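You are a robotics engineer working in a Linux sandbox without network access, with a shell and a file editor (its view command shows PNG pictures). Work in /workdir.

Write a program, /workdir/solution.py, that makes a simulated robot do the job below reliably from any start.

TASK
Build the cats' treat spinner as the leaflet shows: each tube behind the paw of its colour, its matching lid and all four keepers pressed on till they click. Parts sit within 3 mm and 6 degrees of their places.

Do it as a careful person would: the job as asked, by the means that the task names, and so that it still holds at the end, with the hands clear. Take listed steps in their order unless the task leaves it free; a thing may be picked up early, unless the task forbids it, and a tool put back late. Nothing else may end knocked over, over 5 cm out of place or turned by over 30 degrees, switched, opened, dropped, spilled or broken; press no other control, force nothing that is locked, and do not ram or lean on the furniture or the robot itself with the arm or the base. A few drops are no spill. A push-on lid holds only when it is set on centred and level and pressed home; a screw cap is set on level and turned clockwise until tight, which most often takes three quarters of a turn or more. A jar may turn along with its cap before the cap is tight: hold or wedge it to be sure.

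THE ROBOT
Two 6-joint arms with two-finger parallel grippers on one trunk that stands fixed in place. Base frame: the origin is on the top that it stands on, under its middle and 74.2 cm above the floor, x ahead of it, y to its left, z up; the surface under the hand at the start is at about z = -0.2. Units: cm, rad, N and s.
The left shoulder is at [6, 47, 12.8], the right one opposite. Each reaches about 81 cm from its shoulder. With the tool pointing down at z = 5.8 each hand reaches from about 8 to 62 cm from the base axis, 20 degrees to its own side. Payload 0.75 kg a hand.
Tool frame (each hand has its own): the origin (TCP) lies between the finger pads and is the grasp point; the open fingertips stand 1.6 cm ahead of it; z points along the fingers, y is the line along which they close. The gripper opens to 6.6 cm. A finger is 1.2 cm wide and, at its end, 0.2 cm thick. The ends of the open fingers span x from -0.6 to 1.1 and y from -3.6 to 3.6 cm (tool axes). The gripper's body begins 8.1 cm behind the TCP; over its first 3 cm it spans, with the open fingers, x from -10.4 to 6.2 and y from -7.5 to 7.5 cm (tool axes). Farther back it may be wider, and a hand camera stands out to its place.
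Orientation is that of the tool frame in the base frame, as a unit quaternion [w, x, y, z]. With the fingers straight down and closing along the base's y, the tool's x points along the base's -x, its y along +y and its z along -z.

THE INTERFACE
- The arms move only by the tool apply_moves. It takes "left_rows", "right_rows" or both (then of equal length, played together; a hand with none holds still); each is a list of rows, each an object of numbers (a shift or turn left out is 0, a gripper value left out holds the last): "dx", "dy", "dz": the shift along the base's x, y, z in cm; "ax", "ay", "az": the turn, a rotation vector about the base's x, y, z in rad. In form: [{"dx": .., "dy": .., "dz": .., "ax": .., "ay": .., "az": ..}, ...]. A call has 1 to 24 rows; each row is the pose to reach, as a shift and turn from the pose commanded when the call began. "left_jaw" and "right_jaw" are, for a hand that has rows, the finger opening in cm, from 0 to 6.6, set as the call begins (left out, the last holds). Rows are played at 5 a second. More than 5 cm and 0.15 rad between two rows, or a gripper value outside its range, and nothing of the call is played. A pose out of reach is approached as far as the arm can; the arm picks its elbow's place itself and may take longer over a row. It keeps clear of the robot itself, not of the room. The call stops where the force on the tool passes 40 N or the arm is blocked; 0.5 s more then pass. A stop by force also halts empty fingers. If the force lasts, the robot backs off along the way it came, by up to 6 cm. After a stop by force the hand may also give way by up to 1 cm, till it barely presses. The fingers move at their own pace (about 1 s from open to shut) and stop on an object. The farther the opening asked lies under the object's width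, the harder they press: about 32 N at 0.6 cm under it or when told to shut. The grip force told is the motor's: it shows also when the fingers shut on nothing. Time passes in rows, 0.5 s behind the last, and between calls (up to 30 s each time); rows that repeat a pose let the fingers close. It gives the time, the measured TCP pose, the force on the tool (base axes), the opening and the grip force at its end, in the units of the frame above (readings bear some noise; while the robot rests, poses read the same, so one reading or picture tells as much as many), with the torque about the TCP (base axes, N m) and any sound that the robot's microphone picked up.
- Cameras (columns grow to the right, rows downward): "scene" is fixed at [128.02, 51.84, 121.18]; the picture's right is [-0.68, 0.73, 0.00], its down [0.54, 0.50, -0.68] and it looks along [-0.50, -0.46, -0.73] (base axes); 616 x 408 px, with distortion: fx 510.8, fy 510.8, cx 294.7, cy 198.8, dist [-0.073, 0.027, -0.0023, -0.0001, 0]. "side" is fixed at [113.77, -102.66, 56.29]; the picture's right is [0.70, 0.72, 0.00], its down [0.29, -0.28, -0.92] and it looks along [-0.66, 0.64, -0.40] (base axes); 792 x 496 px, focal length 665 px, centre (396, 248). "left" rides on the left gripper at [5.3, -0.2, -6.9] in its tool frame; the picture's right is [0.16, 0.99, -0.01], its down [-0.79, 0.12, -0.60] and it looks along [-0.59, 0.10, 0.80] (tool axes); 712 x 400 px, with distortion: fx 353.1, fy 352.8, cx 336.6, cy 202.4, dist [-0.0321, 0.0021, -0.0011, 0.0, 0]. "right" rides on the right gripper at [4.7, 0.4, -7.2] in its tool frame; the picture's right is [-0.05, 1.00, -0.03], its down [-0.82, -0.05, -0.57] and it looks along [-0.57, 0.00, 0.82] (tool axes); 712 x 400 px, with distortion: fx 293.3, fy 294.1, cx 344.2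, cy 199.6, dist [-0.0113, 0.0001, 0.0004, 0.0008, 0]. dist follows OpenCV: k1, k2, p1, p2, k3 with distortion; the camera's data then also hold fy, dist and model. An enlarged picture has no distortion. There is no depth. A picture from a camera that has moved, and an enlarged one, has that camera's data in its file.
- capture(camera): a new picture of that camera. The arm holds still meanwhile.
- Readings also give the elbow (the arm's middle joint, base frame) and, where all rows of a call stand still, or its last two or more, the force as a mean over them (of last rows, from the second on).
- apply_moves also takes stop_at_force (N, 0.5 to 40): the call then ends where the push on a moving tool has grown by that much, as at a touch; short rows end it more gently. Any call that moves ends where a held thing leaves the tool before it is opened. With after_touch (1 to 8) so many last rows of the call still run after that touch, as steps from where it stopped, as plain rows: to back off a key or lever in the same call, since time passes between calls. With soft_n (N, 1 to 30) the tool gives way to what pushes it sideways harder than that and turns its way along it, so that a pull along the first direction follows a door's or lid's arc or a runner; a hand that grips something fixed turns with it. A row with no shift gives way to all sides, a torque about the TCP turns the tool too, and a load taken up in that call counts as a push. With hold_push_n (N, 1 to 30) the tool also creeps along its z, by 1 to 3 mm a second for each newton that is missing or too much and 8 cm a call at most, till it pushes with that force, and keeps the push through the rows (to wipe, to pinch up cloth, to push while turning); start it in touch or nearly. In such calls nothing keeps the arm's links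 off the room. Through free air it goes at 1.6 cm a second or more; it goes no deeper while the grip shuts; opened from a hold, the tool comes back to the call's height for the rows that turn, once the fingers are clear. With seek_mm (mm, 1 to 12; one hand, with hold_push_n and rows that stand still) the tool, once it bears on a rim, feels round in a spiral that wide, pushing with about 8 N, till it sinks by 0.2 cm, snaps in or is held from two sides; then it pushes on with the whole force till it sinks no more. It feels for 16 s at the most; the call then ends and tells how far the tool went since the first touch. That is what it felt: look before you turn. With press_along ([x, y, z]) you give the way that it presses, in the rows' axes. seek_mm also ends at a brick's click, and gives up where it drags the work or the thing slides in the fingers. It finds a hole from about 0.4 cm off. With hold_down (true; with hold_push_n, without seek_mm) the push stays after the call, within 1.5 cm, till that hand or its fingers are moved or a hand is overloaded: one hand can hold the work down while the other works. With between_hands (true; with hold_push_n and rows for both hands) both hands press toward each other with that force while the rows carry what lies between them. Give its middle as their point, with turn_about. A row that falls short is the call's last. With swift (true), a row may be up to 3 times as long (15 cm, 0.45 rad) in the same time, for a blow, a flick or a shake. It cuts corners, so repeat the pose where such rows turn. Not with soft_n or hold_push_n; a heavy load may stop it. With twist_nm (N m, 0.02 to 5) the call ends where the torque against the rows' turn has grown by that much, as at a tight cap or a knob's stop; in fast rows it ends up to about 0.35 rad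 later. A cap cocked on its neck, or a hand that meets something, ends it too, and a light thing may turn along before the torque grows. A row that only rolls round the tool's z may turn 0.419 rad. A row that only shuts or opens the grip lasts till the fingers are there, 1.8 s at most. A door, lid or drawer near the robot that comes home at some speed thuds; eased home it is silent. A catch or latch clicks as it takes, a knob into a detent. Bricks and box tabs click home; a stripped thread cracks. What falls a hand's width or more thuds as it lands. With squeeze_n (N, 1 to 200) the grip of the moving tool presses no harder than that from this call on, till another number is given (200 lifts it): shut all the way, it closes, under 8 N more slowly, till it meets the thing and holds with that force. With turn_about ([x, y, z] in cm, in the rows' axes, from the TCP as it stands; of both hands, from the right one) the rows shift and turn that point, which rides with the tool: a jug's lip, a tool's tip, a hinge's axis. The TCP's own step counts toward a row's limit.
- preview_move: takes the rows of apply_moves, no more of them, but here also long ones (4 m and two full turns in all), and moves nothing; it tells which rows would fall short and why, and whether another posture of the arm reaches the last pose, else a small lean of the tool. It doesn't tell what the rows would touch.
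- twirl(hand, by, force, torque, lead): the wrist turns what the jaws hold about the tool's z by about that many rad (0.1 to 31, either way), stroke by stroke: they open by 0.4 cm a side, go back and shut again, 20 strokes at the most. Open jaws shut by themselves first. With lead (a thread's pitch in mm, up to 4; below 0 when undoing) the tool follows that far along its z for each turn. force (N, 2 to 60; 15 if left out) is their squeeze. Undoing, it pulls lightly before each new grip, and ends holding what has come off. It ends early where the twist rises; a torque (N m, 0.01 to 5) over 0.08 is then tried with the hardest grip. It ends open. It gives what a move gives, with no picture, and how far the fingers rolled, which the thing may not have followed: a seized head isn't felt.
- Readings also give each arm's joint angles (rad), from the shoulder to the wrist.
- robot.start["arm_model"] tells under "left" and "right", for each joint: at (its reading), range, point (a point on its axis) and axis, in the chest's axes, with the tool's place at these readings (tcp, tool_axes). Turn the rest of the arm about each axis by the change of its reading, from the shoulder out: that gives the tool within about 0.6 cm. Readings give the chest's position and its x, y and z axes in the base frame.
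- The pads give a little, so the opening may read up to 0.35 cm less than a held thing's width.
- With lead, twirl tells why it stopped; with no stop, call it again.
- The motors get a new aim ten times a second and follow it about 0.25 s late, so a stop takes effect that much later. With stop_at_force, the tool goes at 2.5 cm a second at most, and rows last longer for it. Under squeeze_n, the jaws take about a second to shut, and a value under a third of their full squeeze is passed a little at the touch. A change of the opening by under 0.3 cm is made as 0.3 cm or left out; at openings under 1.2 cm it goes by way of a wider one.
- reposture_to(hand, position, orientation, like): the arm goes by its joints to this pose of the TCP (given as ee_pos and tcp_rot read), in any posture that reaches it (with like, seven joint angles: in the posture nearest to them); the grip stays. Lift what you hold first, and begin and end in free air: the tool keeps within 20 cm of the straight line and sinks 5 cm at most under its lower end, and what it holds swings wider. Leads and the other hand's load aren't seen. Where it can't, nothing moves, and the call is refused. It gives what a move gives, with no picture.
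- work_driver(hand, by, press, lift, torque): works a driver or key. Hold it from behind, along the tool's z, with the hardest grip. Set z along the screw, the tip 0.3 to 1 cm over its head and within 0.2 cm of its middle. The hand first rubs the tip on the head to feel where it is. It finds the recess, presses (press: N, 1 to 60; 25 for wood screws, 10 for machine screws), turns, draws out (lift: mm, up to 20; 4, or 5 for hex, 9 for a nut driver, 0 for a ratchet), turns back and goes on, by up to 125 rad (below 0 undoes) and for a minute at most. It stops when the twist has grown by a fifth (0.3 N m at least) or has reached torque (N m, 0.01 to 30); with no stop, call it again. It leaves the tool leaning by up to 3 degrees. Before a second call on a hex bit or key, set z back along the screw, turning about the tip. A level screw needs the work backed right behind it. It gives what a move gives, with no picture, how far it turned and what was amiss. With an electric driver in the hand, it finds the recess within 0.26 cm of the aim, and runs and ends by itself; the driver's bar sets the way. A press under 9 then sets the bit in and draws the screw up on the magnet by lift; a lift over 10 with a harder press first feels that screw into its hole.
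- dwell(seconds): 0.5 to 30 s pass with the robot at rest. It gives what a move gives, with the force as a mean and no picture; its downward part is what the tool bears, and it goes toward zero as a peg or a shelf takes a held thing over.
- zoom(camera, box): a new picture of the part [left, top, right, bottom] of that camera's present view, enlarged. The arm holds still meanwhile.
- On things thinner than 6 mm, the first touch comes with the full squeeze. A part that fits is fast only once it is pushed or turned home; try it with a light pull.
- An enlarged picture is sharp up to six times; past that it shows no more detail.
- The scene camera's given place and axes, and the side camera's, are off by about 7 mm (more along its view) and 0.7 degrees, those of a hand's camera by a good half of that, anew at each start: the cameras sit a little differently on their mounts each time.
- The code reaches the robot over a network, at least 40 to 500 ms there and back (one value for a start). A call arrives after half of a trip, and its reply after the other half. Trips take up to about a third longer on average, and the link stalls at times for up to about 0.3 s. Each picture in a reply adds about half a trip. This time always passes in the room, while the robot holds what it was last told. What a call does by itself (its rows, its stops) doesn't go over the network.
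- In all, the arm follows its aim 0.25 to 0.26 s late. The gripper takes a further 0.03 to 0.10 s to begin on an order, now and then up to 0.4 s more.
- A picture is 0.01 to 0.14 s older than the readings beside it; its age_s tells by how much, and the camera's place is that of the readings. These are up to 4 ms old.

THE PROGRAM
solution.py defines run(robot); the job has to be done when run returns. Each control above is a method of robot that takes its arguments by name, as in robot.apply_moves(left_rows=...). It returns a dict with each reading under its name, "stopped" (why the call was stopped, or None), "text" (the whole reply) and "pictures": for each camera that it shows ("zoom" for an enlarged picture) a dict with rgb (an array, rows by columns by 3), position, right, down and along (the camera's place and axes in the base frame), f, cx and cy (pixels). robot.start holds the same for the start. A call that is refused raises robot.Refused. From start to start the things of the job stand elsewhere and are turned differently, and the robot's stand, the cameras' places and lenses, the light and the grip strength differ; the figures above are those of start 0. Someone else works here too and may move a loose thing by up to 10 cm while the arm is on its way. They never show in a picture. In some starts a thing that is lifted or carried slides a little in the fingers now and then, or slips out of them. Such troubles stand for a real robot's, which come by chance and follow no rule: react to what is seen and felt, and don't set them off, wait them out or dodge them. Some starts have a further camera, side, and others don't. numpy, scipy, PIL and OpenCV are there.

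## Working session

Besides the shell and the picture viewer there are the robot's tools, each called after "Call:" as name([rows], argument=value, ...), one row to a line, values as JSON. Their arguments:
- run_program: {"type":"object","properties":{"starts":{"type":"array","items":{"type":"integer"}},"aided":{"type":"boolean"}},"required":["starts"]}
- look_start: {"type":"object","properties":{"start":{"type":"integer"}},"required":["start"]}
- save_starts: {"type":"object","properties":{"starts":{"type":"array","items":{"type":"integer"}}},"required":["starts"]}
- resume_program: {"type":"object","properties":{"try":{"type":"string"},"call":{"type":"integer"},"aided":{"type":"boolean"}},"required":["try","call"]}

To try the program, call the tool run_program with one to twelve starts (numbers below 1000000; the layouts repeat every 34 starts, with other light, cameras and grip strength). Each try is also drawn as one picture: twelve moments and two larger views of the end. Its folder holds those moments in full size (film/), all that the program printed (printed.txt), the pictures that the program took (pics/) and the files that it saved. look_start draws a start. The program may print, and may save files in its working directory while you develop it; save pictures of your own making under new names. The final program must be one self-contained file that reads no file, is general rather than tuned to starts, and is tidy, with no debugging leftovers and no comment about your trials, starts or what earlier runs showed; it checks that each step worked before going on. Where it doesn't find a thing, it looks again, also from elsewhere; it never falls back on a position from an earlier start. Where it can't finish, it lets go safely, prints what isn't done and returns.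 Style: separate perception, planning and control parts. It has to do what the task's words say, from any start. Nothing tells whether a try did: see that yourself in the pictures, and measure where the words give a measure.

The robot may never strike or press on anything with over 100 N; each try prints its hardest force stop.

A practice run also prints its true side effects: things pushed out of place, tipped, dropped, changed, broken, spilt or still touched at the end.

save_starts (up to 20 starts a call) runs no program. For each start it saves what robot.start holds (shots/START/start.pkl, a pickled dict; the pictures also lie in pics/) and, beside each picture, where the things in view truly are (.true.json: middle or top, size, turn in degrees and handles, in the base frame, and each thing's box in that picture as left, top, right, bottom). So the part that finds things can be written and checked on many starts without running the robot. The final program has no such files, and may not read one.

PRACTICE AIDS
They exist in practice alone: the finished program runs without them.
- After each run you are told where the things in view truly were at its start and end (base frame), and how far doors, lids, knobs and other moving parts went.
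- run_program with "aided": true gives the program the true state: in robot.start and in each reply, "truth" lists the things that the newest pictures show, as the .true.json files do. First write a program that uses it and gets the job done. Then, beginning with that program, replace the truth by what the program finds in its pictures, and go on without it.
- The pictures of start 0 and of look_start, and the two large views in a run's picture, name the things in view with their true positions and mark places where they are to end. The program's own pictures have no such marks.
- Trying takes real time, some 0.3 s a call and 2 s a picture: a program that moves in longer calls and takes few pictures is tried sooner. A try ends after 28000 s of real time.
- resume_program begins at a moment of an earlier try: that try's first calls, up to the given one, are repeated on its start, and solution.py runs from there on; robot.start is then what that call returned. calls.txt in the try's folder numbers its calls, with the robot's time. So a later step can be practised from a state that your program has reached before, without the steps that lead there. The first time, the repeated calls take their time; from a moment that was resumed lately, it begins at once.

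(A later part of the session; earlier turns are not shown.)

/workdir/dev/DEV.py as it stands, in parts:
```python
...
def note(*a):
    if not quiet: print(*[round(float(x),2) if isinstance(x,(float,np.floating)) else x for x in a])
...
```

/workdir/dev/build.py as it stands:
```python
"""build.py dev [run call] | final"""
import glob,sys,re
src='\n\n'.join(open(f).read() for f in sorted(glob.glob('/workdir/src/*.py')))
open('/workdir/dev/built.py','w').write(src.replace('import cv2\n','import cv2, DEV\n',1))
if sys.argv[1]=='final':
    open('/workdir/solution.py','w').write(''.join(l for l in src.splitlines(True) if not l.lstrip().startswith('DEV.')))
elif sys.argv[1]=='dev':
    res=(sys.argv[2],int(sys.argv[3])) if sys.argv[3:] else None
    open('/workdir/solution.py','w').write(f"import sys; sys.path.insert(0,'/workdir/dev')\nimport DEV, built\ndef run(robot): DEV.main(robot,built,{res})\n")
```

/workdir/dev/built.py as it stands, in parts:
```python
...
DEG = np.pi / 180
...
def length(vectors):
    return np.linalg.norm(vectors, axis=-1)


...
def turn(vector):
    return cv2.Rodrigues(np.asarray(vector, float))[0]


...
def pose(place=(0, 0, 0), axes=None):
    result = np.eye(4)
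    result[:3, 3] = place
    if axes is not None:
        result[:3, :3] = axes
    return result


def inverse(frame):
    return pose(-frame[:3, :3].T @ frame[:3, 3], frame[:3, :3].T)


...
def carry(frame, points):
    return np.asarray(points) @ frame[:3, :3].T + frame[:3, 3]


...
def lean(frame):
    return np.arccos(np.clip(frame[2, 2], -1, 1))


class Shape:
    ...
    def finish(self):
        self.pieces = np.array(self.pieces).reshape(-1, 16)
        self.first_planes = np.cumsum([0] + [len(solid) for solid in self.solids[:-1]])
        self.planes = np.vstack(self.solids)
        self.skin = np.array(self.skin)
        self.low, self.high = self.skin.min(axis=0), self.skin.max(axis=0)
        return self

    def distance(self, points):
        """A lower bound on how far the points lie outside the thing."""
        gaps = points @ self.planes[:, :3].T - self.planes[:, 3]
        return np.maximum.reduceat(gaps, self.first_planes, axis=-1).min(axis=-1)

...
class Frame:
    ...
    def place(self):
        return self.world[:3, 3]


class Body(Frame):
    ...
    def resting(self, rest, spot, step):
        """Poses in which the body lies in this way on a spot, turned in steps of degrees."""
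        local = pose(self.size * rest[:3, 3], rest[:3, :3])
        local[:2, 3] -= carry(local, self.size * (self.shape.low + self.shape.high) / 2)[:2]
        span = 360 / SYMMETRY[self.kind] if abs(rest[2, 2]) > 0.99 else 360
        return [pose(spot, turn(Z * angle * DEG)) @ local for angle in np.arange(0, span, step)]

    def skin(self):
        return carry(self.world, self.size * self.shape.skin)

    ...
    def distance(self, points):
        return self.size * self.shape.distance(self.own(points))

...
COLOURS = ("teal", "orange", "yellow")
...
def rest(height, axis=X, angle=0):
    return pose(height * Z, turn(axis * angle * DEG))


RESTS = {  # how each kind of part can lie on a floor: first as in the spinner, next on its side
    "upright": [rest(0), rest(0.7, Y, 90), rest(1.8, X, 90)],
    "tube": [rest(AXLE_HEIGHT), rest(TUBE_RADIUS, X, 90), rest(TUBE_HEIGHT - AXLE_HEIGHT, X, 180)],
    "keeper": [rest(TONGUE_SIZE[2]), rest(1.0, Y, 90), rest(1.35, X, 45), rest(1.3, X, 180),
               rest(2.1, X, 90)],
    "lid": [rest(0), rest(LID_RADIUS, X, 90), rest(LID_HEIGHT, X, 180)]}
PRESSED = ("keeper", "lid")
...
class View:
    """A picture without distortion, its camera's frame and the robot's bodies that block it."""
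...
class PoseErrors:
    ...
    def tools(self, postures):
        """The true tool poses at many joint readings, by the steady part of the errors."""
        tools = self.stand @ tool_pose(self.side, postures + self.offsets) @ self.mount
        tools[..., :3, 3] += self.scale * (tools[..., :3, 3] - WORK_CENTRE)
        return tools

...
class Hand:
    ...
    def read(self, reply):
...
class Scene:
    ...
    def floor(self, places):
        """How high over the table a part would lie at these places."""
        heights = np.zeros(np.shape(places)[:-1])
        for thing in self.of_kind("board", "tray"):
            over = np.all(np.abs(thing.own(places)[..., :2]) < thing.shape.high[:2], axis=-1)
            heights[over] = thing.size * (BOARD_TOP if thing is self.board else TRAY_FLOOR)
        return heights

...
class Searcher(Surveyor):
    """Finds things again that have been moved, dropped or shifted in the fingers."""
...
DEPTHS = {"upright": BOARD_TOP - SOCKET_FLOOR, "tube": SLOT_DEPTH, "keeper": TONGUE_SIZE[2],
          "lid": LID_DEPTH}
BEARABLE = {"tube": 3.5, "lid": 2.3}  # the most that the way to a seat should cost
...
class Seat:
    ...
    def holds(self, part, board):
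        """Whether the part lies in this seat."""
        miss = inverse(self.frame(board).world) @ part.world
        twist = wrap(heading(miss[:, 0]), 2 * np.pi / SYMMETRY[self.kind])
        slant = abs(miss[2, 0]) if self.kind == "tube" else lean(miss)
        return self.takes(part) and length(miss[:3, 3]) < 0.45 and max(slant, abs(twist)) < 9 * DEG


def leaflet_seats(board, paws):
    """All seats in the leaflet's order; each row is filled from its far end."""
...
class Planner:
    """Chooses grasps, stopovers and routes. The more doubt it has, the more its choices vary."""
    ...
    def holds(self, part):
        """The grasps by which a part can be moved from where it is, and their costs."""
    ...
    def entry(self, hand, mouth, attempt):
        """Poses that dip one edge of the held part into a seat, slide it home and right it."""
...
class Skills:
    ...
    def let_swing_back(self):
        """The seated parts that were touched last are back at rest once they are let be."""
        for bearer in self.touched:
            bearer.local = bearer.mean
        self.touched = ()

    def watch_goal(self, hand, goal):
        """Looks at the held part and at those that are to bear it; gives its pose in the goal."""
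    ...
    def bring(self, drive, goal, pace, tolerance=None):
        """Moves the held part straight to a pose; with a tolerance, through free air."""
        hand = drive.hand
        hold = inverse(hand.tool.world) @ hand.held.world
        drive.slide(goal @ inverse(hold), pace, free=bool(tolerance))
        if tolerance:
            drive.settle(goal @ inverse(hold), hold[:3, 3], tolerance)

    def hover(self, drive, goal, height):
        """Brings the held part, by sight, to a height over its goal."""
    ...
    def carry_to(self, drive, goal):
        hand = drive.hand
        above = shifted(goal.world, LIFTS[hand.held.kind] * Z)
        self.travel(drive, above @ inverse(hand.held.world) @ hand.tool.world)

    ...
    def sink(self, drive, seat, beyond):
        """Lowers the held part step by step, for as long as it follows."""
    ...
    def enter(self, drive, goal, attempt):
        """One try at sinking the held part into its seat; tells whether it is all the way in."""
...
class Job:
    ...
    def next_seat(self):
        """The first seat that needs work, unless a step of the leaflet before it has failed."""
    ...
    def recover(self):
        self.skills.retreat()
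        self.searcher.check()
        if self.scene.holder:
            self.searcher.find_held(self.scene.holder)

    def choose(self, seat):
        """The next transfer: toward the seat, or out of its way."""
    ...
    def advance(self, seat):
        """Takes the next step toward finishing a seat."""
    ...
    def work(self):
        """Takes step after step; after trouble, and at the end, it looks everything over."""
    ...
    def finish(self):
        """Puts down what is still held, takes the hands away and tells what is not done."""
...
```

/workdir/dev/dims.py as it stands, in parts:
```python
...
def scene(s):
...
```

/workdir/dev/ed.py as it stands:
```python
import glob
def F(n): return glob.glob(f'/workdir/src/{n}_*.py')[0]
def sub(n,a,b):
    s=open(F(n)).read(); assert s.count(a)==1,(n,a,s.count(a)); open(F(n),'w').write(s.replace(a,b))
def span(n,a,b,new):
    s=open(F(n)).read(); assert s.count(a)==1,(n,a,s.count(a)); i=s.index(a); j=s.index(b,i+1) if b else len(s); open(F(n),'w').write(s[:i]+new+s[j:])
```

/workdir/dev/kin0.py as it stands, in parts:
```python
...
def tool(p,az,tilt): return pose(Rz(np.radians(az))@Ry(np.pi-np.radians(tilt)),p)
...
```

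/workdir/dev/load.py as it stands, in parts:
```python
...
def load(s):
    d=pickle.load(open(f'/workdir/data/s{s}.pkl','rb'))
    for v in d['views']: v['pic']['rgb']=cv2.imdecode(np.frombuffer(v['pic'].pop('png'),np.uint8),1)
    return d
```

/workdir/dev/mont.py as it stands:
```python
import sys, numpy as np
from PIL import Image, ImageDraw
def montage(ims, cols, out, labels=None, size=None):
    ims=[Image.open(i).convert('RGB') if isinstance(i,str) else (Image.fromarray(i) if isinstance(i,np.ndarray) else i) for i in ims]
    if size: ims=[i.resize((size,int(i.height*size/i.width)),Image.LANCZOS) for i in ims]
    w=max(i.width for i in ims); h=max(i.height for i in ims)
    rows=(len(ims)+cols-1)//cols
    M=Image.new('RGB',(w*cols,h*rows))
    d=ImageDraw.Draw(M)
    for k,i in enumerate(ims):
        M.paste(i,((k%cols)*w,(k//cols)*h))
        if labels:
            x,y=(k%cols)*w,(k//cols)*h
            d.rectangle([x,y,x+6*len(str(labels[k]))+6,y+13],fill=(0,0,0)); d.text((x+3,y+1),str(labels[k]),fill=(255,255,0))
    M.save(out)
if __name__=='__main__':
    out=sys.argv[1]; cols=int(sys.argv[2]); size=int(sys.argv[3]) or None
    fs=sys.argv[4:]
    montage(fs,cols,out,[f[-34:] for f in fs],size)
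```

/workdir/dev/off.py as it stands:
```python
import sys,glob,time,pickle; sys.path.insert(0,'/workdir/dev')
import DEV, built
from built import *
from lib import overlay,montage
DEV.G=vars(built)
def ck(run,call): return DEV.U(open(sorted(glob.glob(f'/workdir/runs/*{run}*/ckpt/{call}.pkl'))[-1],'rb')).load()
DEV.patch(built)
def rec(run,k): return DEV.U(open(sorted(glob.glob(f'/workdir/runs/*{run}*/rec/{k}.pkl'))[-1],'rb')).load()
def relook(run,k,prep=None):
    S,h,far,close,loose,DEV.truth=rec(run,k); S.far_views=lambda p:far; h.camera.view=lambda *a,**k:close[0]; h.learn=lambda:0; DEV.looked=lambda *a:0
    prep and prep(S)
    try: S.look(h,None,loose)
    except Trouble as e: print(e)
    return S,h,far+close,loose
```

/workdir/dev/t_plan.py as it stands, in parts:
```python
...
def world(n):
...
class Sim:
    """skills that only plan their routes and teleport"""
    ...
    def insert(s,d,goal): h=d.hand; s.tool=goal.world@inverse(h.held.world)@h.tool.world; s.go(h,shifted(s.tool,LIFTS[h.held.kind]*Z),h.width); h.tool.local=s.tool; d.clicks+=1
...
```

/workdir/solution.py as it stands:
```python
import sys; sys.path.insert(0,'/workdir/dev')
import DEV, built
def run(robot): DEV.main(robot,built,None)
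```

```bash
cd /workdir/dev; ./seg 030_start3001 108 145 | cut -c1-210
```

```text
 look 108 own .33 tray [.85 .85 .14] lid [.78 .79 .49]
 look 109 own .66 board [.56 .66 .66] tube [.73 .72 .59] lid [.72 .76 .42]
 part-goal [.01 -.06 2.47] [-.17 1.16 -.24] base lean .87  tilt 1 foot,top [16.26 17.67]
 look 110 own .64 board [.56 .66 .7] tube [.72 .67 .36] moved .12 lid [.7 .74 .47]
 part-goal [.12 -.04 1.5] [.07 .09 .22] base lean .79  tilt 1 foot,top [15.26 16.66]
 step [.01 .02 .13]
 step [-.05 .01 .13]
 step [-.03 -.02 .05]
 step [.13 .19 .22]
 look 111 own .60 board [.57 .66 .62] tube [.72 .85 .11] moved .13 lid [.75 .7 .53]
 part-goal [-. -.07 .61] [-.66 -5.95 .29] base lean 5.14  tilt 1 foot,top [14.35 15.76]
 BLOCKED [-. -.07 .61]
 look 112 own .62 board [.57 .66 .67] tube [.68 .75 .23] moved .11 lid [.68 .73 .46]
 part-goal [-.25 .06 1.49] [.21 -3.86 .31] base lean 4.78  tilt 1 foot,top [15.36 16.66]
 look 113 own .64 board [.56 .67 .67] tube [.74 .77 .38] moved .15 lid [.7 .72 .49]
 part-goal [-.03 .01 1.42] [-.01 -.27 -.05] base lean 4.85  tilt 4 foot,top [15.06 16.76]
 step [.01 .06 .1]
 step [.19 -.11 .29]
 step [.21 .01 .57]
 step [.08 .07 .73]
 look 114 own .58 board [.53 .65 .67] tube [.67 .79 .64] lid [.72 .69 .61]
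 part-goal [.3 .11 1.04] [3.92 4.12 -.43] base lean .79  tilt 6 foot,top [14.65 16.46]
 BLOCKED [.3 .11 1.04]
 look 115 own .60 board [.56 .66 .63] tube [.66 .66 .61] lid [.72 .73 .49]
 part-goal [.51 .11 1.5] [-.24 4.39 -.21] base lean .83  tilt 4 foot,top [15.16 16.86]
 look 116 own .55 board [.54 .65 .63] tube [.69 .79 .37] moved .10 lid [.73 .74 .49]
 part-goal [-.01 .03 1.31] [.63 .38 .07] base lean .71  tilt 1 foot,top [15.16 16.56]
 step [.02 -.11 -.18]
 step [.02 -.06 -.16]
 step [-. .07 -.05]
 step [-.06 -.08 -.09]
 sink [.04 -.12 .1] [1.0, -1.6, 7.5]
 WIDE [.61 .73 .69 .79] [.61 .84 .69 .81]
 look 117 own .58 board [.58 .65 .59] tube [.81 .93 .7] moved .24 lid [.75 .72 .6]
 part-goal [.11 -.2 .03] [-.18 .04 1.05] base lean .52  tilt 1 foot,top [13.85 15.26]
 sink [.05 -.12 .06] [-7.3, 6.3, 1.0]
 WIDE [.6 .72 .68 .8] [.62 .8 .67 .8]
 look 118 own .57 board [.55 .66 .63] tube [.77 .97 .46] moved .12 lid [.72 .72 .59]
 part-goal [.05 -.08 -.04] [.09 .42 -1.29] base lean .53  tilt 1 foot,top [13.85 15.26]
 > 770 1157.2 apply_moves {'left_rows': 7} [41.32 -3.36 15.12] F [2.5, -2.5, 16.4] w 4.29 heard: snap
 press 9 True [2.5, -2.5, 16.4] [-.01 .06 -.19]
 look 119 own .62 board [.57 .69 .67] lid [.77 .83 .76] moved .13
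 RELEASED [.02 -.03 2.41] .84  tilt 0 foot,top [13.75 15.06]
GRIP lid orange left tilt 42.0 w 4.42 [-.32 .55 1.82] 1.18 True
 look 120 own .61 tray [.95 .93 .28] lid [.82 .83 .64] moved .13
 look 121 own .58 tray [.94 .95 .23] lid [.81 .81 .65]
 width 4.32 4.42 open 6.6
 look 122 own .48 tray [.96 .95 .23] lid [.77 .78 .74]
 look 123 own .60 board [.59 .68 .27] tube [.72 .74 .66] lid [.72 .67 .58]
 part-goal [-.02 .08 2.41] [-.14 .87 .05] base lean .87  tilt 1 foot,top [16.16 17.57]
 look 124 own .60 board [.58 .68 .39] tube [.69 .75 .63] lid [.73 .68 .57]
 part-goal [-.04 .07 1.51] [.39 .01 -.56] base lean .81  tilt 1 foot,top [15.36 16.66]
 step [-.01 .04 -.2]
 step [.01 .02 -.02]
 step [.01 .08 -.06]
 step [-.16 .05 .03]
 sink [.02 .06 .04] [-1.0, 1.3, 4.4]
 WIDE [.63 .82 .7 .84] [.63 .89 .71 .87]
 look 125 own .62 board [.63 .68 .4] tube [.88 .88 .99] moved .24 lid [.67 .7 .76]
 part-goal [.13 -.14 .03] [.16 .57 .18] base lean .38  tilt 0 foot,top [13.85 15.16]
 sink [.01 .05 .06] [-7.8, 9.4, -.2]
 look 126 own .62 board [.6 .66 .37] tube [.9 .87 .8] moved .14 lid [.7 .68 .79]
 part-goal [.07 -.09 .07] [-.25 -.15 -.03] base lean .9  tilt 0 foot,top [13.85 15.16]
 > 822 1228.4 apply_moves {'left_rows': 8} [40.24 -10.17 15.25] F [4.4, -5.9, 20.0] w 4.32 heard: snap
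 press 14 True [4.4, -5.9, 20.0] [-.04 .07 -.18]
 look 127 own .63 board [.58 .68 .54] lid [.8 .77 .74] moved .14
 RELEASED [-.06 -.1 2.43] .93  tilt 0 foot,top [13.75 15.06]
GRIP lid yellow right tilt 12.0 w 4.42 [.1 -.17 1.97] .35 True
 look 128 own .72 lid [.77 .82 .77]
 look 129 own .67 lid [.69 .79 .71]
 width 4.26 4.42 open 6.6
 look 130 own .39 lid [.76 .79 .69]
 look 131 own .74 board [.59 .67 .78] tube [.75 .72 .63] lid [.68 .71 .69]
 part-goal [.01 -.02 2.86] [1.33 .72 .09] base lean 1.14  tilt 1 foot,top [16.66 18.07]
 look 132 own .74 board [.59 .66 .72] tube [.76 .7 .58] lid [.71 .76 .65]
 part-goal [.01 .04 1.44] [-.19 -.5 .15] base lean 1.28  tilt 1 foot,top [15.26 16.66]
 step [-.04 -. -.02]
 step [-.06 .06 .17]
 step [-.14 .04 .29]
 step [-.14 -.09 .02]
 sink [-.02 .25 .05] [1.4, .1, 8.4]
 look 133 own .68 board [.5 .46 .67] tube [.95 .95 .53] moved .29 lid [.72 .8 .7]
 part-goal [-.03 . .03] [-1.06 -1.88 -.42] base lean 1.9  tilt 1 foot,top [13.85 15.16]
 sink [-.15 .21 .09] [5.2, 3.9, 4.5]
 look 134 own .68 board [.53 .59 .79] tube [.96 .93 .56] moved .31 lid [.75 .82 .64]
 part-goal [-.08 -.01 .06] [.32 -.53 .22] base lean 1.5  tilt 2 foot,top [13.85 15.26]
 > 870 1298.0 apply_moves {'right_rows': 4} [39.83 -16.45 14.9] F [.7, 1.5, 9.0] w 4.26 heard: snap
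 sink [-.17 .32 -.05] [.7, 1.5, 9.0]
 look 135 own .65 board [.43 .44 .57] moved .23 tube [.95 .96 .63] moved .31 lid [.78 .8 .71]
 part-goal [-.01 -.05 -.08] [-.42 -.84 -.06] base lean 1.4  tilt 1 foot,top [13.75 15.16]
 BLOCKED [-.01 -.05 -.08]
 WIDE [.49 .45 .68 .65] [.52 .52 .63 .72]
 look 136 own .51 board [.45 .54 .64] moved .26 tube [.49 .55 .47] moved .17 lid [.76 .56 .62]
 part-goal [.2 -.2 1.45] [-1.43 1.87 -.33] base lean 1.15  tilt 1 foot,top [15.26 16.66]
 look 137 own .51 board [.42 .35 .53] moved .18 tube [.49 .63 .5] moved .29 lid [.68 .71 .68]
 part-goal [.03 -.12 1.15] [-1.22 -.22 .73] base lean 1.43  tilt 1 foot,top [14.96 16.36]
 step [.04 .04 .26]
 step [-.04 -.18 -.19]
 step [.05 -.05 -.19]
 step [-.03 . -.04]
 sink [-.02 .03 .02] [-1.7, -.7, 5.2]
 look 138 own .49 board [.51 .47 .7] moved .16 tube [.91 .89 .58] moved .59 lid [.76 .83 .68]
 part-goal [.02 -.11 -.1] [-1.15 .39 -.41] base lean 2.01  tilt 2 foot,top [13.75 15.26]
 sink [-.01 -. .05] [4.3, 3.6, 3.3]
 WIDE [.49 .75 .74 .74] [.48 .87 .74 .78]
 look 139 own .55 board [.46 .43 .69] tube [.92 .91 .49] moved .60 lid [.73 .86 .68]
 part-goal [-.05 -.08 -.18] [-.82 .4 -2.89] base lean 2.72  tilt 3 foot,top [13.75 15.36]
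 sink [-.01 .15 -.03] [-1.4, -.8, 8.0]
 look 140 own .55 board [.46 .44 .67] tube [.91 .95 .5] moved .49 lid [.73 .82 .69]
 part-goal [-.09 -.02 -.15] [-.84 -.47 -.69] base lean 2.03  tilt 2 foot,top [13.65 15.16]
 press 30 False [-.5, -1.4, 33.8] [-.1 -.05 -.12]
 look 141 own .72 board [.61 .67 .7] moved .12 lid [.83 .84 .77] moved .29
 RELEASED [.07 -. 2.4] 1.33  tilt 0 foot,top [13.75 15.06]
 seated upright [.87 .93] [84.2 84.2] [-. .03 . -.21 -.09 -.27]
 seated upright [.8 .88] [48.4 44.4] [-.01 .04 .02 -.13 -.01 -1.1]
 seated upright [.86 .84] [44.6 45.8] [. .06 -.04 .03 .61 .17]
 seated upright [.78 .85] [48.4 46.8] [-. .02 -.02 -.1 -.06 -.6]
 seated keeper [.69 .87] [29. 28.] [.01 -.01 .01 .13 -.49 -.02]
 seated keeper [.66 .86] [30. 28.] [-.02 -.03 .01 -.09 .02 -.15]
 seated keeper [.91 .94] [29. 28.] [-.01 -.03 -.03 .13 -.33 -.16]
 seated keeper [.73 .79] [43. 43.] [.01 -.04 -. . .16 -.07]
 seated tube [.75 .88] [32. 29.] [.06 -.08 .11 .52 -.01 .5]
 seated tube [.8 .85] [35.97 32.] [.06 -.14 .1 .19 .36 2.]
 seated tube [.79 .89] [33. 29.] [-.04 .02 .08 -.37 -.15 .47]
 seated lid [.84 .86] [48. 45.2] [.02 .02 . -.01 -. .]
 seated lid [.85 .88] [50.6 47.2] [.03 .03 .01 .12 .09 -.]
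 seated lid [.88 .81] [48. 46.6] [.07 -.02 -.03 .06 -.2 -.]
END calls 923 real 1617 cpu 218
```

```bash
cd /workdir/dev; ls ../runs/029_start3004/pics/*.png | wc -l; grep -n zoom ../runs/029_start3004/calls.txt | tail -90 | head -30 | cut -c1-150; ./x <<'E'
for k in (110,111,112,113,114,133,135,136,137):
    S,h,far,close,loose,T=rec('030_start3001',k)
    print(k,[(t['tilt'],np.round(t['centre'],2).tolist()) for t in T if t['name'] in('treat tube','spinner board')])
E
```

```text
412
630:630 746.9 s zoom
631:631 747.1 s zoom
632:632 747.4 s zoom
633:633 747.6 s zoom
634:634 747.9 s zoom
635:635 748.0 s zoom
640:640 757.5 s zoom
641:641 757.8 s zoom
642:642 758.0 s zoom
643:643 758.2 s zoom
644:644 758.5 s zoom
645:645 758.7 s zoom
650:650 768.2 s zoom
651:651 768.4 s zoom
652:652 768.7 s zoom
653:653 768.9 s zoom
654:654 769.2 s zoom
655:655 769.4 s zoom
660:660 779.0 s zoom
661:661 779.2 s zoom
662:662 779.5 s zoom
663:663 779.6 s zoom
664:664 779.9 s zoom
665:665 780.1 s zoom
670:670 789.8 s zoom
671:671 790.0 s zoom
672:672 790.2 s zoom
673:673 790.5 s zoom
674:674 790.7 s zoom
675:675 790.9 s zoom
110 [(0, [40.6, -10.1, 0.6]), (0, [41.7, -3.2, 9.0]), (0, [40.7, -10.1, 9.0]), (0, [39.6, -17.0, 9.0])]
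111 [(0, [40.6, -10.1, 0.6]), (5, [41.5, -3.2, 9.0]), (0, [40.7, -10.1, 9.0]), (0, [39.6, -17.0, 9.0])]
112 [(0, [40.6, -10.1, 0.6]), (5, [41.6, -3.2, 9.0]), (0, [40.7, -10.1, 9.0]), (0, [39.6, -17.0, 9.0])]
113 [(0, [40.6, -10.1, 0.6]), (5, [41.6, -3.2, 9.0]), (0, [40.7, -10.1, 9.0]), (0, [39.6, -17.0, 9.0])]
114 [(0, [40.6, -10.1, 0.6]), (0, [41.7, -3.3, 9.0]), (0, [40.6, -10.2, 9.0]), (0, [39.6, -17.0, 9.0])]
133 [(0, [40.6, -10.1, 0.6]), (0, [41.8, -3.1, 9.0]), (0, [40.6, -9.8, 9.0]), (1, [39.7, -16.7, 9.0])]
135 [(0, [40.6, -10.1, 0.6]), (0, [41.8, -2.9, 9.1]), (0, [40.7, -9.7, 9.1]), (1, [39.8, -16.5, 9.0])]
136 [(0, [40.6, -10.1, 0.6]), (0, [41.8, -2.9, 9.0]), (10, [40.6, -10.2, 9.7]), (1, [39.6, -16.8, 10.5])]
137 [(0, [40.6, -10.1, 0.6]), (0, [41.8, -2.9, 9.1]), (7, [40.6, -9.9, 9.5]), (1, [39.7, -16.6, 10.2])]
```

```bash
cd /workdir/dev; ./x <<'E'
import os
built.View.__setstate__=lambda s,d:None
for d in sorted(glob.glob('/workdir/runs/*/rec')):
    ks=sorted(int(os.path.basename(f)[:-4]) for f in glob.glob(d+'/*.pkl'))
    if len(ks)<60: continue
    out=[]
    for k in ks[-45:]:
        try: r=DEV.U(open(f'{d}/{k}.pkl','rb')).load()
        except Exception as e: continue
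        if len(r)<6 or not r[-1]: continue
        S,h=r[0],r[1]
        if h.held and h.held.place[2]>12 and h.held.place[2]<14.3: continue
        t=[t['tilt'] for t in r[-1] if t['name']=='treat tube']
        if t and max(t)>1: out.append((k,t))
    print(d.split('/')[-2],ks[-1],out)
E
python3 mont.py ../view/a.jpg 3 520 $(ls ../runs/029_start3004/pics/*_zoom.png | awk -F/ '{print $NF}' | sort -n | sed -n '268,276p' | sed 's#^#../runs/029_start3004/pics/#'); sed -n '530,565p' ../runs/029_start3004/calls.txt | cut -c1-60 | tr '\n' ';'
```

```text
026_start1020 147 [(144, [0, 22, 2]), (145, [0, 88, 0]), (146, [0, 88, 0]), (147, [0, 88, 0])]
026_start1023 114 []
026_start12 111 []
026_start32 149 []
027_start1020 127 []
027_start1025 153 [(130, [0, 2, 0]), (141, [3, 0, 0]), (147, [2, 0, 0]), (149, [4, 0, 0])]
027_start2001 186 [(156, [0, 4, 0]), (157, [0, 4, 0]), (159, [0, 2, 0]), (161, [0, 4, 1]), (168, [0, 2, 0]), (170, [0, 4, 0])]
027_start2002 122 [(112, [0, 11, 1])]
030_start3001 141 [(112, [5, 0, 0]), (113, [5, 0, 0]), (136, [0, 10, 1])]
030_start3004 114 []
530 627.6 s zoom;531 627.8 s zoom;532 628.0 s zoom;533 630.1 s dwell;534 631.4 s apply_moves;535 633.1 s dwell;536 637.0 s apply_moves;537 637.1 s zoom;538 637.3 s zoom;539 637.6 s zoom;540 637.8 s zoom;541 638.1 s zoom;542 638.3 s zoom;543 643.1 s apply_moves;544 644.6 s apply_moves;545 644.7 s zoom;546 649.2 s apply_moves;547 650.6 s apply_moves;548 653.8 s apply_moves;549 653.9 s zoom;550 654.2 s zoom;551 654.4 s zoom;552 662.0 s zoom;553 662.2 s zoom;554 662.4 s zoom;555 665.8 s apply_moves;556 669.9 s dwell;557 671.2 s apply_moves;558 672.8 s dwell;559 674.2 s apply_moves;560 674.4 s zoom;561 674.5 s zoom;562 674.8 s zoom;563 675.0 s zoom;564 675.3 s zoom;565 675.5 s zoom;
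```

View /workdir/view/a.jpg

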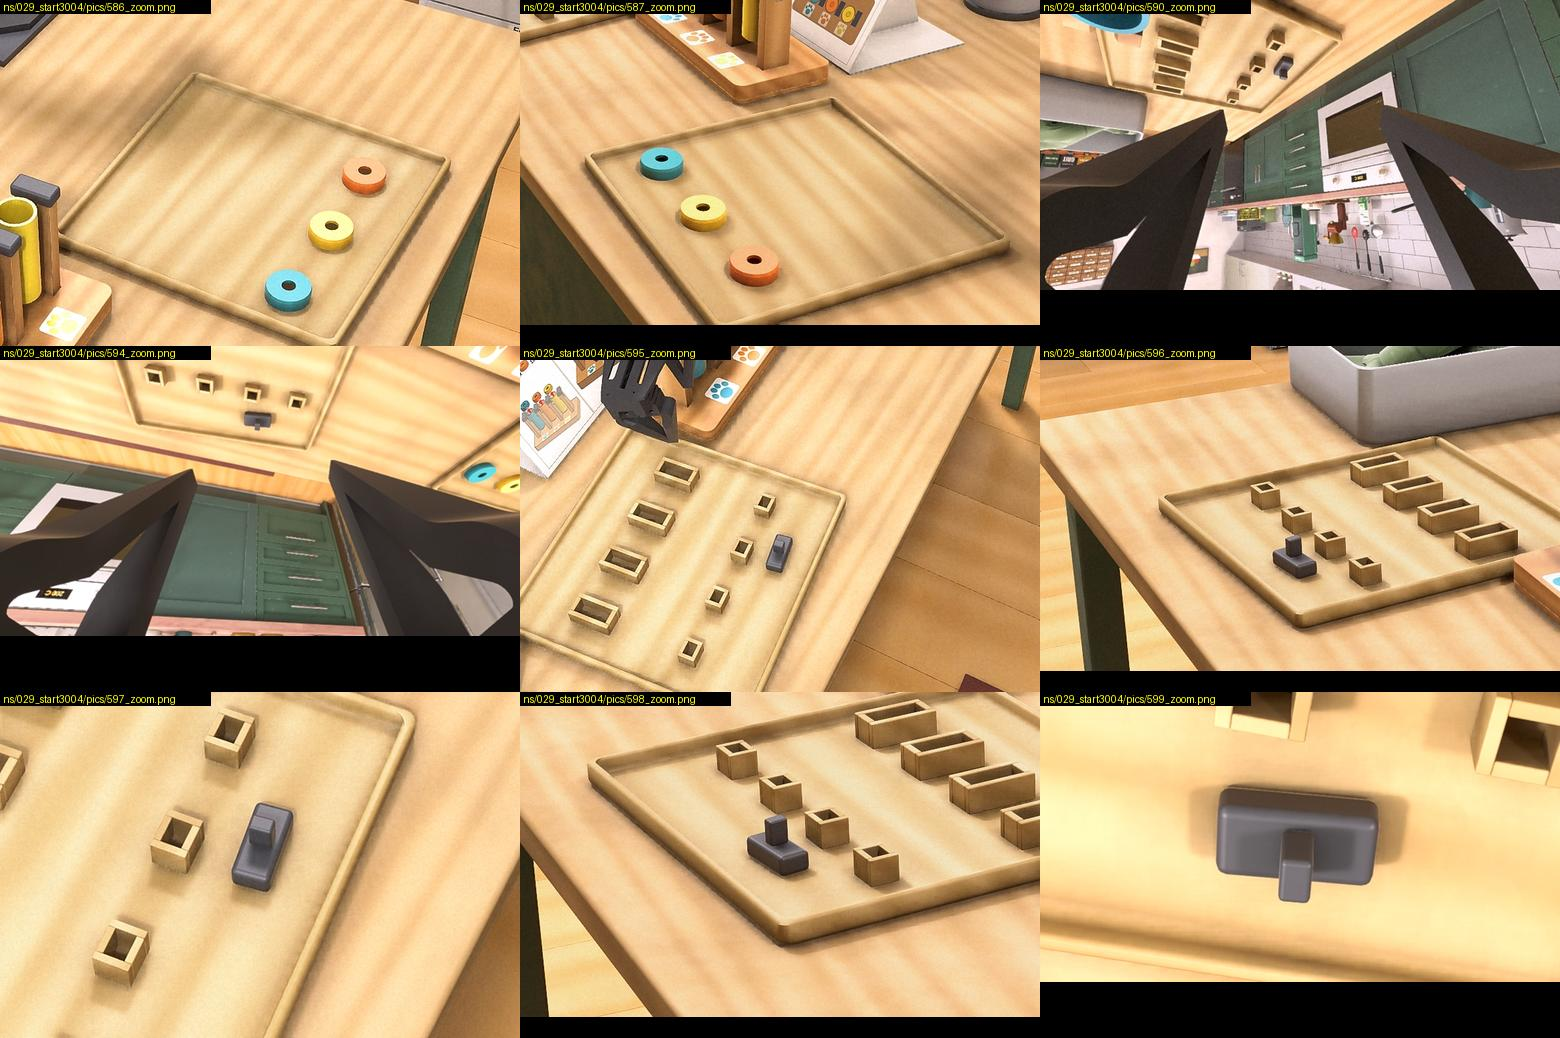

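```bash
cd /workdir/dev; sed -n '120,196p' ../src/20_shapes.py; grep -n -B1 "^GRIP keeper\|^plan keeper" ../runs/030_start3004/log.txt | grep ckpt; cat t_plan.py
```

```text
def basket_shape():
    shape, size = Shape("pale", 2.0), (29.5, 22.5)
    shape.block(Z * 4.6, np.r_[size, 9.2] - 0.1)
    shape.outline(Z * 9.2, size, 2.5, kind="print")
    shape.outline(Z * 0.3, size, 2.5, up=-Z, radius=0.0, weight=0.5)
    return shape.finish()


FINGER_TIP, WIDEST = 1.6, 6.6
PAD = 1.0 * Z


def finger_shape(side):
    """In tool axes, with the origin moved along y to the fingertip's inner face."""
    shape = Shape("dim", 0.25)
    mirror = np.array([1, side, 1])
    sections = (  # z, then x near the camera, x away from it and y of the inner and outer face
        (FINGER_TIP, (0.5, -0.5, 0.0), (0.5, -0.5, 0.15)),
        (-3.4, (2.05, -2.33, 0.5), (1.52, -2.0, 2.35)),
        (-4.9, (2.85, -2.85, 0.65), (2.75, -2.8, 2.8)),
        (-6.1, (2.8, -2.85, 0.75), (2.8, -2.85, 2.85)),
        (-7.6, (2.1, -2.1, 0.75), (2.1, -2.1, 2.85)))
    loops = [np.array([(face[k], face[2], z) for k in (0, 1) for face in faces]) * mirror
             for z, *faces in sections]
    for front, back in zip(loops, loops[1:]):
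        shape.hull(np.r_[front, back])
    between = np.linspace(loops[0], loops[1], 7)
    shape.skin.extend(between[1:-1].reshape(-1, 3))
    near_in, near_out, far_in, _ = loops[0]
    shape.line(near_out, between[4, 1], (unit(X + 0.3 * Z), unit(side * Y + 0.45 * Z)))
    shape.line(far_in, between[5, 2], (unit(0.3 * Z - X), -side * Y))
    shape.line(far_in, near_in, (Z, -side * Y), step=0.15)
    shape.line(near_in, near_out, (Z, X), step=0.1)
    return shape.finish()


def palm_shape(lens):
    """The rail, the housings, the wrist and the hand camera behind its lens, in tool axes."""
    shape = Shape("dark", 0.55)
    for centre, size in (((0, 0, -9.1), (4.4, 15, 3)), ((-0.6, 0, -12.2), (6, 5.4, 4)),
                         ((-7, 0, -12), (7, 5.4, 4.4)), ((0, 0, -18), (5.4, 5.6, 8))):
        shape.block(np.array(centre, float), size)
    shape.block(carry(lens, -1.45 * Z), (1.7, 1.7, 1.7), lens[:3, :3])
    return shape.finish()


def link_shape(root, end):
    """A link as a wedge between two sections, each given as least x, most x, half width and z."""
    shape = Shape("dark", 1.2)
    loops = [[(x, y * half, z) for x in (low, (low + high) / 2, high) for y in (-1, 0, 1)]
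             for low, high, half, z in (root, end)]
    shape.hull(np.vstack(loops))
    shape.skin.extend(np.linspace(*loops, 11)[1:-1].reshape(-1, 3))
    return shape.finish()


TRUNK = Body("trunk", link_shape((-10, 10, 12, 0), (-10, 10, 12, 70)))
LINK_SHAPES = {1: link_shape((-8, -4, 4.5, -32), (-7.5, 2.2, 5, 2.3)),
               2: link_shape((-2, 2, 4.8, -32), (-2.3, 2.3, 3, 2))}


def rest(height, axis=X, angle=0):
    return pose(height * Z, turn(axis * angle * DEG))


RESTS = {  # how each kind of part can lie on a floor: first as in the spinner, next on its side
    "upright": [rest(0), rest(0.7, Y, 90), rest(1.8, X, 90)],
    "tube": [rest(AXLE_HEIGHT), rest(TUBE_RADIUS, X, 90), rest(TUBE_HEIGHT - AXLE_HEIGHT, X, 180)],
    "keeper": [rest(TONGUE_SIZE[2]), rest(1.0, Y, 90), rest(1.35, X, 45), rest(1.3, X, 180),
               rest(2.1, X, 90)],
    "lid": [rest(0), rest(LID_RADIUS, X, 90), rest(LID_HEIGHT, X, 180)]}
PRESSED = ("keeper", "lid")
SYMMETRY = {"board": 1, "upright": 2, "tube": 2, "keeper": 2, "lid": 24}
KIT = {  # kind, shape and number of the parts that are laid out on each side of the board
    "right": [("upright", upright_shape(), 4), ("keeper", keeper_shape(), 4)],
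    "left": [(kind, shape(colour), 1) for kind, shape in (("tube", tube_shape), ("lid", lid_shape))
             for colour in COLOURS]}
299-== ckpt 404 t=467 real 547
310-== ckpt 423 t=493 real 573
328-== ckpt 449 t=521 real 609
338-== ckpt 465 t=537 real 625
356-== ckpt 491 t=566 real 664
366-== ckpt 508 t=586 real 684
384-== ckpt 538 t=625 real 737
394-== ckpt 553 t=639 real 755
from off import *; from fake import Fake; import os
N=DEV.N
def world(n):
    R=Fake(n,True); DEV.quiet=True; S=Scene(R); V=Surveyor(S)
    tb=[t for t in R.truth if t['name']=='spinner board'][0]; s=tb['size'][0]/27
    f=f'../data/v{n}.pkl'
    S.table.local=pose(tb['foot_top_z'][0]*Z)
    S.things=[Body(k,sh,l,S.table,z) for sh,(k,l,z) in zip([tray_shape(True),tray_shape(False),leaflet_shape(),basket_shape()],pickle.load(open(f,'rb')))]
    S.trays=dict(zip(('right','left'),S.things))
    for t in R.truth:
        if t['name'] in N:
            k=N[t['name']]; sh=vars(built)[k+'_shape'](*([COLOURS[len(S.of_kind(k))%3]] if k in('tube','lid') else []))
            S.things.append(Body(k,sh,pose((*t['centre'][:2],0 if k=='board' else s*(TRAY_FLOOR+RESTS[k][0][2,3]+.1*(k=='keeper'))),turn(Z*t['yaw']*DEG)),S.table,s))
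    S.board=S.of_kind('board')[0]
    return S
class Sim:
    """skills that only plan their routes and teleport"""
    def __init__(s,S,P): s.S,s.P,s.out=S,P,[]; s.drives={k:type('D',(),dict(hand=h,side=k,clicks=0))() for k,h in S.hands.items()}; s.park()
    def put(s,h,j):
        h.joints=j; h.tool.local=tool_pose(h.side,j)
        for k,l in h.links.items(): l.local=link_poses(h.side,j)[k]
    def park(s,but=None):
        for k,h in s.S.hands.items():
            if h is not but:
                if but and length(h.joints-PARKED[k])>.2: s.P.route(h,PARKED[k],6.6)
                s.put(h,PARKED[k])
    def go(s,h,tool,w): s.park(h); j=h.errors.postures(tool); s.P.route(h,j,w); s.put(h,j)
    def slide_board(s,T): s.out.append('B'+T.side[0]+str((difference(s.S.board.world,T.goal)[[0,1,5]]*[1,1,57.3]).round(0).astype(int).tolist()).replace(' ','')); s.S.board.attach(s.S.table,T.goal)
    def pick(s,T):
        h=s.S.hands[T.side]; p=T.part; tool=p.world@T.grasp; s.go(h,tool@pose(-5*Z),6.6); h.tool.local=tool; p.attach(h.grip,p.world); h.held=p; h.width=T.width
        s.put(h,h.errors.postures(shifted(tool,LIFTS[p.kind]*Z))); t=np.arccos(-tool[2,2])/DEG
        if p.kind in BEARABLE or T.cost>1.8 or t>45: s.out.append(f"{p.kind[0]}{T.side[0].upper()}"+(f'{t:.0f}' if t>40 else '')+('' if T.final else '>')+(f':{T.cost:.0f}' if T.cost>3.3-1.5*T.final else ''))
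    def insert(s,d,goal): h=d.hand; s.tool=goal.world@inverse(h.held.world)@h.tool.world; s.go(h,shifted(s.tool,LIFTS[h.held.kind]*Z),h.width); h.tool.local=s.tool; d.clicks+=1
    def release(s,d,parent): h=d.hand; h.held.attach(parent,h.held.world); h.held=None; s.put(h,h.errors.postures(s.tool@pose(-5*Z)))
    def set_down(s,d,goal): s.insert(d,goal); s.release(d,s.S.table)
def simulate(S,n):
    J=Job.__new__(Job); P=Planner(S); K=Sim(S,P); t0=time.time(); seats=leaflet_seats(S.board,COLOURS)
    vars(J).update(scene=S,planner=P,skills=K,searcher=Searcher(S),seats=seats,errands=[x for x in seats if x.kind in BEARABLE],board_origin=S.board.world,slides_left=3,fumbles=0)
    while seat:=J.next_seat():
        seat.steps+=1
        try: J.advance(seat); P.doubt=0
        except Trouble as e:
            K.out.append('!!'+seat.kind[0]+('way' if 'way' in str(e) else 'plan')); P.doubt+=1; J.fumbles+=1
            if P.doubt>2: break
    print(n,' '.join(K.out),'' if all(x.done for x in seats) else 'FAILED',f'{time.time()-t0:.0f}s',flush=True)
if __name__=='__main__':
  for n in map(int,sys.argv[1:]): simulate(world(n),n)
```

```bash
cd /workdir/dev; sed -i 's/slides_left=3,fumbles=0)/slides_left=3,fumbles=0,unfound=0)/' t_plan.py; ls t_*.py; ./x <<'E'
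J=ck('030_start3004',538); S,P=J.scene,J.planner
k=[p for p in S.loose_parts if p.kind=='keeper'][0]
k.local=pose((62.6,-25.4,.53+1.3),turn(Z*13*DEG)@turn(X*np.pi))
print('board',S.board.place)
g,c=P.holds(k); T=(k.world@g.tools)
c=c.reshape(2,-1)
for i in np.flatnonzero(np.isfinite(c[1])): print(i,'w',g.widths[i].round(1),'part tilt',round(np.arccos(-g.tools[i,2,2])/DEG),'world',round(np.arccos(-T[i,2,2])/DEG),T[i,:2,2],c[1,i].round(2))
print([(round(np.arccos(-t[2,2])/DEG),w.round(1)) for t,w,x in zip(g.tools,g.widths,g.costs) if np.isinf(x)])
try: print(J.choose(J.next_seat()))
except Trouble as e: print(e)
E
```

```text
t_b.py
t_big.py
t_board.py
t_dbg.py
t_dbg2.py
t_parts.py
t_plan.py
t_quant.py
t_survey.py
t_tray.py
board [39.23 -1.92 -0.68]
12 w 4.1 part tilt 144 world 36 [0.57 0.13] 1.51
79 w 4.1 part tilt 144 world 36 [0.57 0.13] 1.32
80 w 4.1 part tilt 162 world 18 [0.3  0.07] 0.7
[]
plan keeper take [inf 0.7] put [2.02 0.07] direct inf
no hand can bring the keeper to its place
```

```bash
cd /workdir/dev; cat > /tmp/e2.py <<'E'
import sys; sys.path.insert(0,'/workdir/dev')
from ed import sub,span
span(70,'    def enter(self','    def insert(self','''    def enter(self, drive, goal, attempt):
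        """One try at sinking the held part into its seat; tells whether it is all the way in."""
        hand, depth = drive.hand, drive.hand.held.size * DEPTHS[drive.hand.held.kind]
        self.hover(drive, goal, depth + 0.55)
        first, *steps = self.planner.entry(hand, goal.world @ pose(depth * Z), attempt)
        self.bring(drive, first, 0.7, 0.12)
        for step in steps:
            self.bring(drive, step, 0.2)
            DEV.note('  step', (hand.held.place - step[:3, 3]) @ self.scene.board.world[:3, :3])
        self.let_swing_back()
        seat = goal.world
        for beyond, swing in ((0.2, 3), (0.35, 4), (0.5, 8)):
            self.sink(drive, seat, beyond)
            if drive.clicked:
                return True
            miss = self.watch_goal(hand, goal)
            if length(miss[:2, 3]) > 0.45 or lean(miss) > 8 * DEG or miss[2, 3] > depth - 0.42:
                break
            if miss[2, 3] < 0.33 and lean(goal.world) < swing * DEG:
                return True
        DEV.note('  BLOCKED', miss[:3, 3])
        self.bring(drive, seat @ pose((depth + 0.7) * Z), 0.5)
        return False

''')
sub(70,'''        if part.kind in PRESSED:
            drive.press''','''        if part.kind in PRESSED and not drive.clicked:
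            drive.press''')
sub(70,'''        part = drive.hand.held
        self.carry_to(drive, goal)
''','''        part, drive.clicked = drive.hand.held, False
        self.carry_to(drive, goal)
''')
sub(70,'''        clicks = drive.clicks
''','''        drive.clicked = False
''')
sub(70,'return drive.clicks > clicks','return drive.clicked')
sub(70,'"tube": ((0.1, 0.05, 0.04)','"tube": ((0.17, 0.06, 0.04)')
sub(70,'(0.006, 0.01, 0.01))','(0.006, 0.013, 0.01))')
sub(80,'''            clicks = drive.clicks
''','')
sub(80,'drive.clicks > clicks','drive.clicked')
sub(60,'self.clicks = 0','self.clicked = False')
sub(60,'self.clicks += any','self.clicked |= any')
sub(60,'start, hold, clicks = self.hand.reading, carry(inverse(self.hand.tool.world), point), self.clicks','start, hold = self.hand.reading, carry(inverse(self.hand.tool.world), point)')
sub(60,'if self.clicks > clicks or','if self.clicked or')
sub(60,'force, self.clicks > clicks,','force, self.clicked,')
sub(50,'(0, -0.55, 0)','(0, -0.7, 0)')
E
python3 /tmp/e2.py; sed -i 's/clicks=0/clicked=False/; s/d.clicks+=1/d.clicked=True/' t_plan.py; python3 build.py dev
cat > t_mc.py <<'E'
"""random lies of a part, planned offline: t_mc.py kinds layouts..."""
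from t_plan import *
import copy
def states(n):
    f=f'../data/mc{n}.pkl'
    if not os.path.exists(f):
        S=world(n); J=job(S); out={}
        while seat:=J.next_seat():
            left=[s for s in J.seats if s.kind==seat.kind and not s.part]
            if not S.holder and not J.errands and not J.slides_left and len(left)==1 and seat.kind not in out:
                out[seat.kind]=([(S.things.index(t.parent) if t.parent in S.things else -1,t.local) for t in S.things],[S.things.index(s.part) if s.part else -1 for s in J.seats])
            seat.steps+=1
            try: J.advance(seat); J.planner.doubt=0
            except Trouble: J.planner.doubt+=1
        print(n,*J.skills.out,flush=True); pickle.dump(out,open(f,'wb'))
    return pickle.load(open(f,'rb'))
def job(S):
    J=Job.__new__(Job); P=Planner(S); seats=leaflet_seats(S.board,COLOURS)
    vars(J).update(scene=S,planner=P,skills=Sim(S,P),searcher=Searcher(S),seats=seats,errands=[x for x in seats if x.kind in BEARABLE],board_origin=S.board.world,slides_left=3,fumbles=0,unfound=0); return J
G={}
def case(n,kind,w,k):
    things,seats=states(n)[kind]; S=world(n); J=job(S); J.errands=[]; J.slides_left=0; J.planner.known_grasps=G
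    for t,(p,l) in zip(S.things,things): t.parent=S.things[p] if p>=0 else S.table; t.local=l
    for s,p in zip(J.seats,seats): s.part=S.things[p] if p>=0 else None; s.clicked=p>=0
    seat=J.next_seat(); part=next(filter(seat.takes,S.loose_parts)); R=np.random.default_rng([n,w,k]); c=part.place.copy() if k%2==0 else S.board.place
    for _ in range(3000):
        a=R.uniform(0,6.3); spot=c*(1,1,0)+R.uniform(2,10+4*(k%2))*np.array([np.cos(a),np.sin(a),0]); spot[2]=S.floor([spot])[0]
        ps=part.resting(RESTS[kind][w],spot,5); part.local=ps[R.integers(len(ps))]; sk=part.skin()
        if np.ptp(S.floor(sk))<.1 and all(t.distance(sk+.15*Z).min()>0 for t in S.things if t is not part): break
    return J,seat,part
def play(J,seat):
    P,K=J.planner,J.skills
    while not seat.part and seat.steps<18:
        seat.steps+=1
        try: J.advance(seat)
        except Trouble as e:
            K.out.append('!'+('way' if 'way' in str(e) else 'plan')); P.doubt+=1; J.fumbles+=1
            if P.doubt>4: break
    return bool(seat.part)
if __name__=='__main__':
  for n in map(int,sys.argv[2:]):
    for kind in [k for k in RESTS if k[0] in sys.argv[1]]:
      res=''; bad=[]; t0=time.time()
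      for w in range(len(RESTS[kind])):
        for k in range(2):
            J,seat,part=case(n,kind,w,k); at=part.centre; take=J.planner.holds(part)[1].min(); ok=play(J,seat); res+=str(min(9,(seat.steps-J.planner.doubt)//2)) if ok else 'X'
            if not ok: bad.append(f'({w},{k} {at[:2].round(0)} take {take:.1f} {" ".join(J.skills.out[:2])})')
        res+=' '
      print(n,kind,res,f'{time.time()-t0:.0f}s',*bad,flush=True)
E
(timeout 570 python3 t_mc.py utkl 12 3 > /tmp/m1 2>&1 &  timeout 570 python3 t_mc.py utkl 9 22 > /tmp/m2 2>&1; wait); cat /tmp/m1 /tmp/m2
```

```text
12 Bl[-12,-2,-9] uR50:2 tL tL tL lL lL lL42
/workdir/dev/t_plan.py:31: RuntimeWarning: invalid value encountered in arccos
  s.put(h,h.errors.postures(shifted(tool,LIFTS[p.kind]*Z))); t=np.arccos(-tool[2,2])/DEG
12 upright 11 12 22  93s
12 tube 11 22 3X  149s (2,1 [53.  1.] take 1.2 !plan !plan)
12 keeper 1X 2X 23 XX 1X  73s (0,1 [ 44. -10.] take inf !plan !plan) (1,1 [36. -9.] take inf !plan !plan) (3,0 [ 63. -26.] take 0.8 !plan !plan) (3,1 [43. -4.] take inf !plan !plan) (4,1 [45. -4.] take inf !plan !plan)
12 lid 1X 2X 2X  29s (0,1 [51.  4.] take inf !plan !plan) (1,1 [36. -9.] take inf !plan !plan) (2,1 [39.  5.] take inf !plan !plan)
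3 Br[-6,-6,-18] lL> lR tL> tR tL42 tL lR lL42 lL
3 upright 11 22 11  130s
3 tube 11 12 22  70s
9 Br[-12,6,54] lL> lR tL tL tL50:3 lL lL lR
9 upright 11 11 2X  128s (2,1 [ 36. -12.] take 0.3 !plan !plan)
9 tube 11 22 3X  134s (2,1 [ 38. -15.] take inf !plan !plan)
9 keeper 1X 1X 1X 2X 1X  51s (0,1 [36. -9.] take inf !plan !plan) (1,1 [42. -9.] take inf !plan !plan) (2,1 [ 42. -10.] take inf !plan !plan) (3,1 [ 49. -16.] take 1.1 !plan !plan) (4,1 [49. -8.] take inf !plan !plan)
9 lid 11 11 2X  40s (2,1 [ 38. -15.] take inf !plan !plan)
22 Br[-12,-2,9] Br[-4,2,-27] tL> tR tL> tR lL>:4 lR lL>:4 lR uR:2 tL42 tR tR lL42 lR lR
```

```bash
cd /workdir/dev; cat > /tmp/e3.py <<'E'
import sys; sys.path.insert(0,'/workdir/dev')
from ed import sub,span
sub(20,'''how each kind of part can lie on a floor: first as in the spinner, next on its side''','''how parts can lie on a floor: as in the spinner, on their sides, and otherwise''')
sub(20,'''rest(1.35, X, 45), rest(1.3, X, 180),''','''rest(1.3, X, 180), rest(1.35, X, 45),''')
sub(50,'''        ways, places, cramps = RESTS[part.kind][:1 + (lean(part.world) > 25 * DEG)], [], []
''','''        quarter_turns = np.digitize(lean(part.world) / DEG, (25, 135))
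        ways, places, cramps = RESTS[part.kind][:1 + quarter_turns], [], []
''')
sub(50,'132, 144','132, 138, 147')
E
python3 /tmp/e3.py; python3 build.py dev; timeout 500 ./x <<'E'
from t_mc import *
for n in (12,9,3,22):
  for kind in ('keeper','lid'):
    r=[]
    for k in (0,2,4,6):
        J,seat,part=case(n,kind,2,k); at=part.centre; ok=play(J,seat); r.append((seat.steps-J.planner.doubt)//2 if ok else ('X',at[:2].round(0).tolist(),float(J.planner.holds(part)[1].min().round(1)),J.skills.out[:3]))
    print(n,kind,r,flush=True)
E
```

```text
12 keeper [3, 2, 2, 2]
12 lid [2, 2, 2, 2]
9 keeper [3, 3, 2, 2]
9 lid [2, 2, 2, 2]
3 keeper [3, 2, 2, 3]
3 lid [2, 2, 2, 2]
22 keeper [3, 2, 2, 3]
22 lid [2, 2, 2, 2]/workdir/dev/t_plan.py:31: RuntimeWarning: invalid value encountered in arccos
  s.put(h,h.errors.postures(shifted(tool,LIFTS[p.kind]*Z))); t=np.arccos(-tool[2,2])/DEG
```

```bash
cd /workdir/dev; cat mk; cat >> hook.py <<'E'
def foreign(job):
    for d in job.skills.drives.values(): d.hand.read(DEV.robot.start); d.aim=d.hand.reading; d.aim_is_sure=False; d.clicked=False
    job.planner.known_grasps={}
    job.recover(); job.work(); job.finish()
E
./mk 030_start3004 538 foreign; cat ../solution.py
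```

```text
#!/bin/bash
# mk RUN CALL HOOK
echo "import sys; sys.path.insert(0,'/workdir/dev')
import DEV, built, hook
def run(robot): DEV.main(robot,built,('$1',$2),hook.$3)" > /workdir/solution.py
import sys; sys.path.insert(0,'/workdir/dev')
import DEV, built, hook
def run(robot): DEV.main(robot,built,('030_start3004',538),hook.foreign)
```

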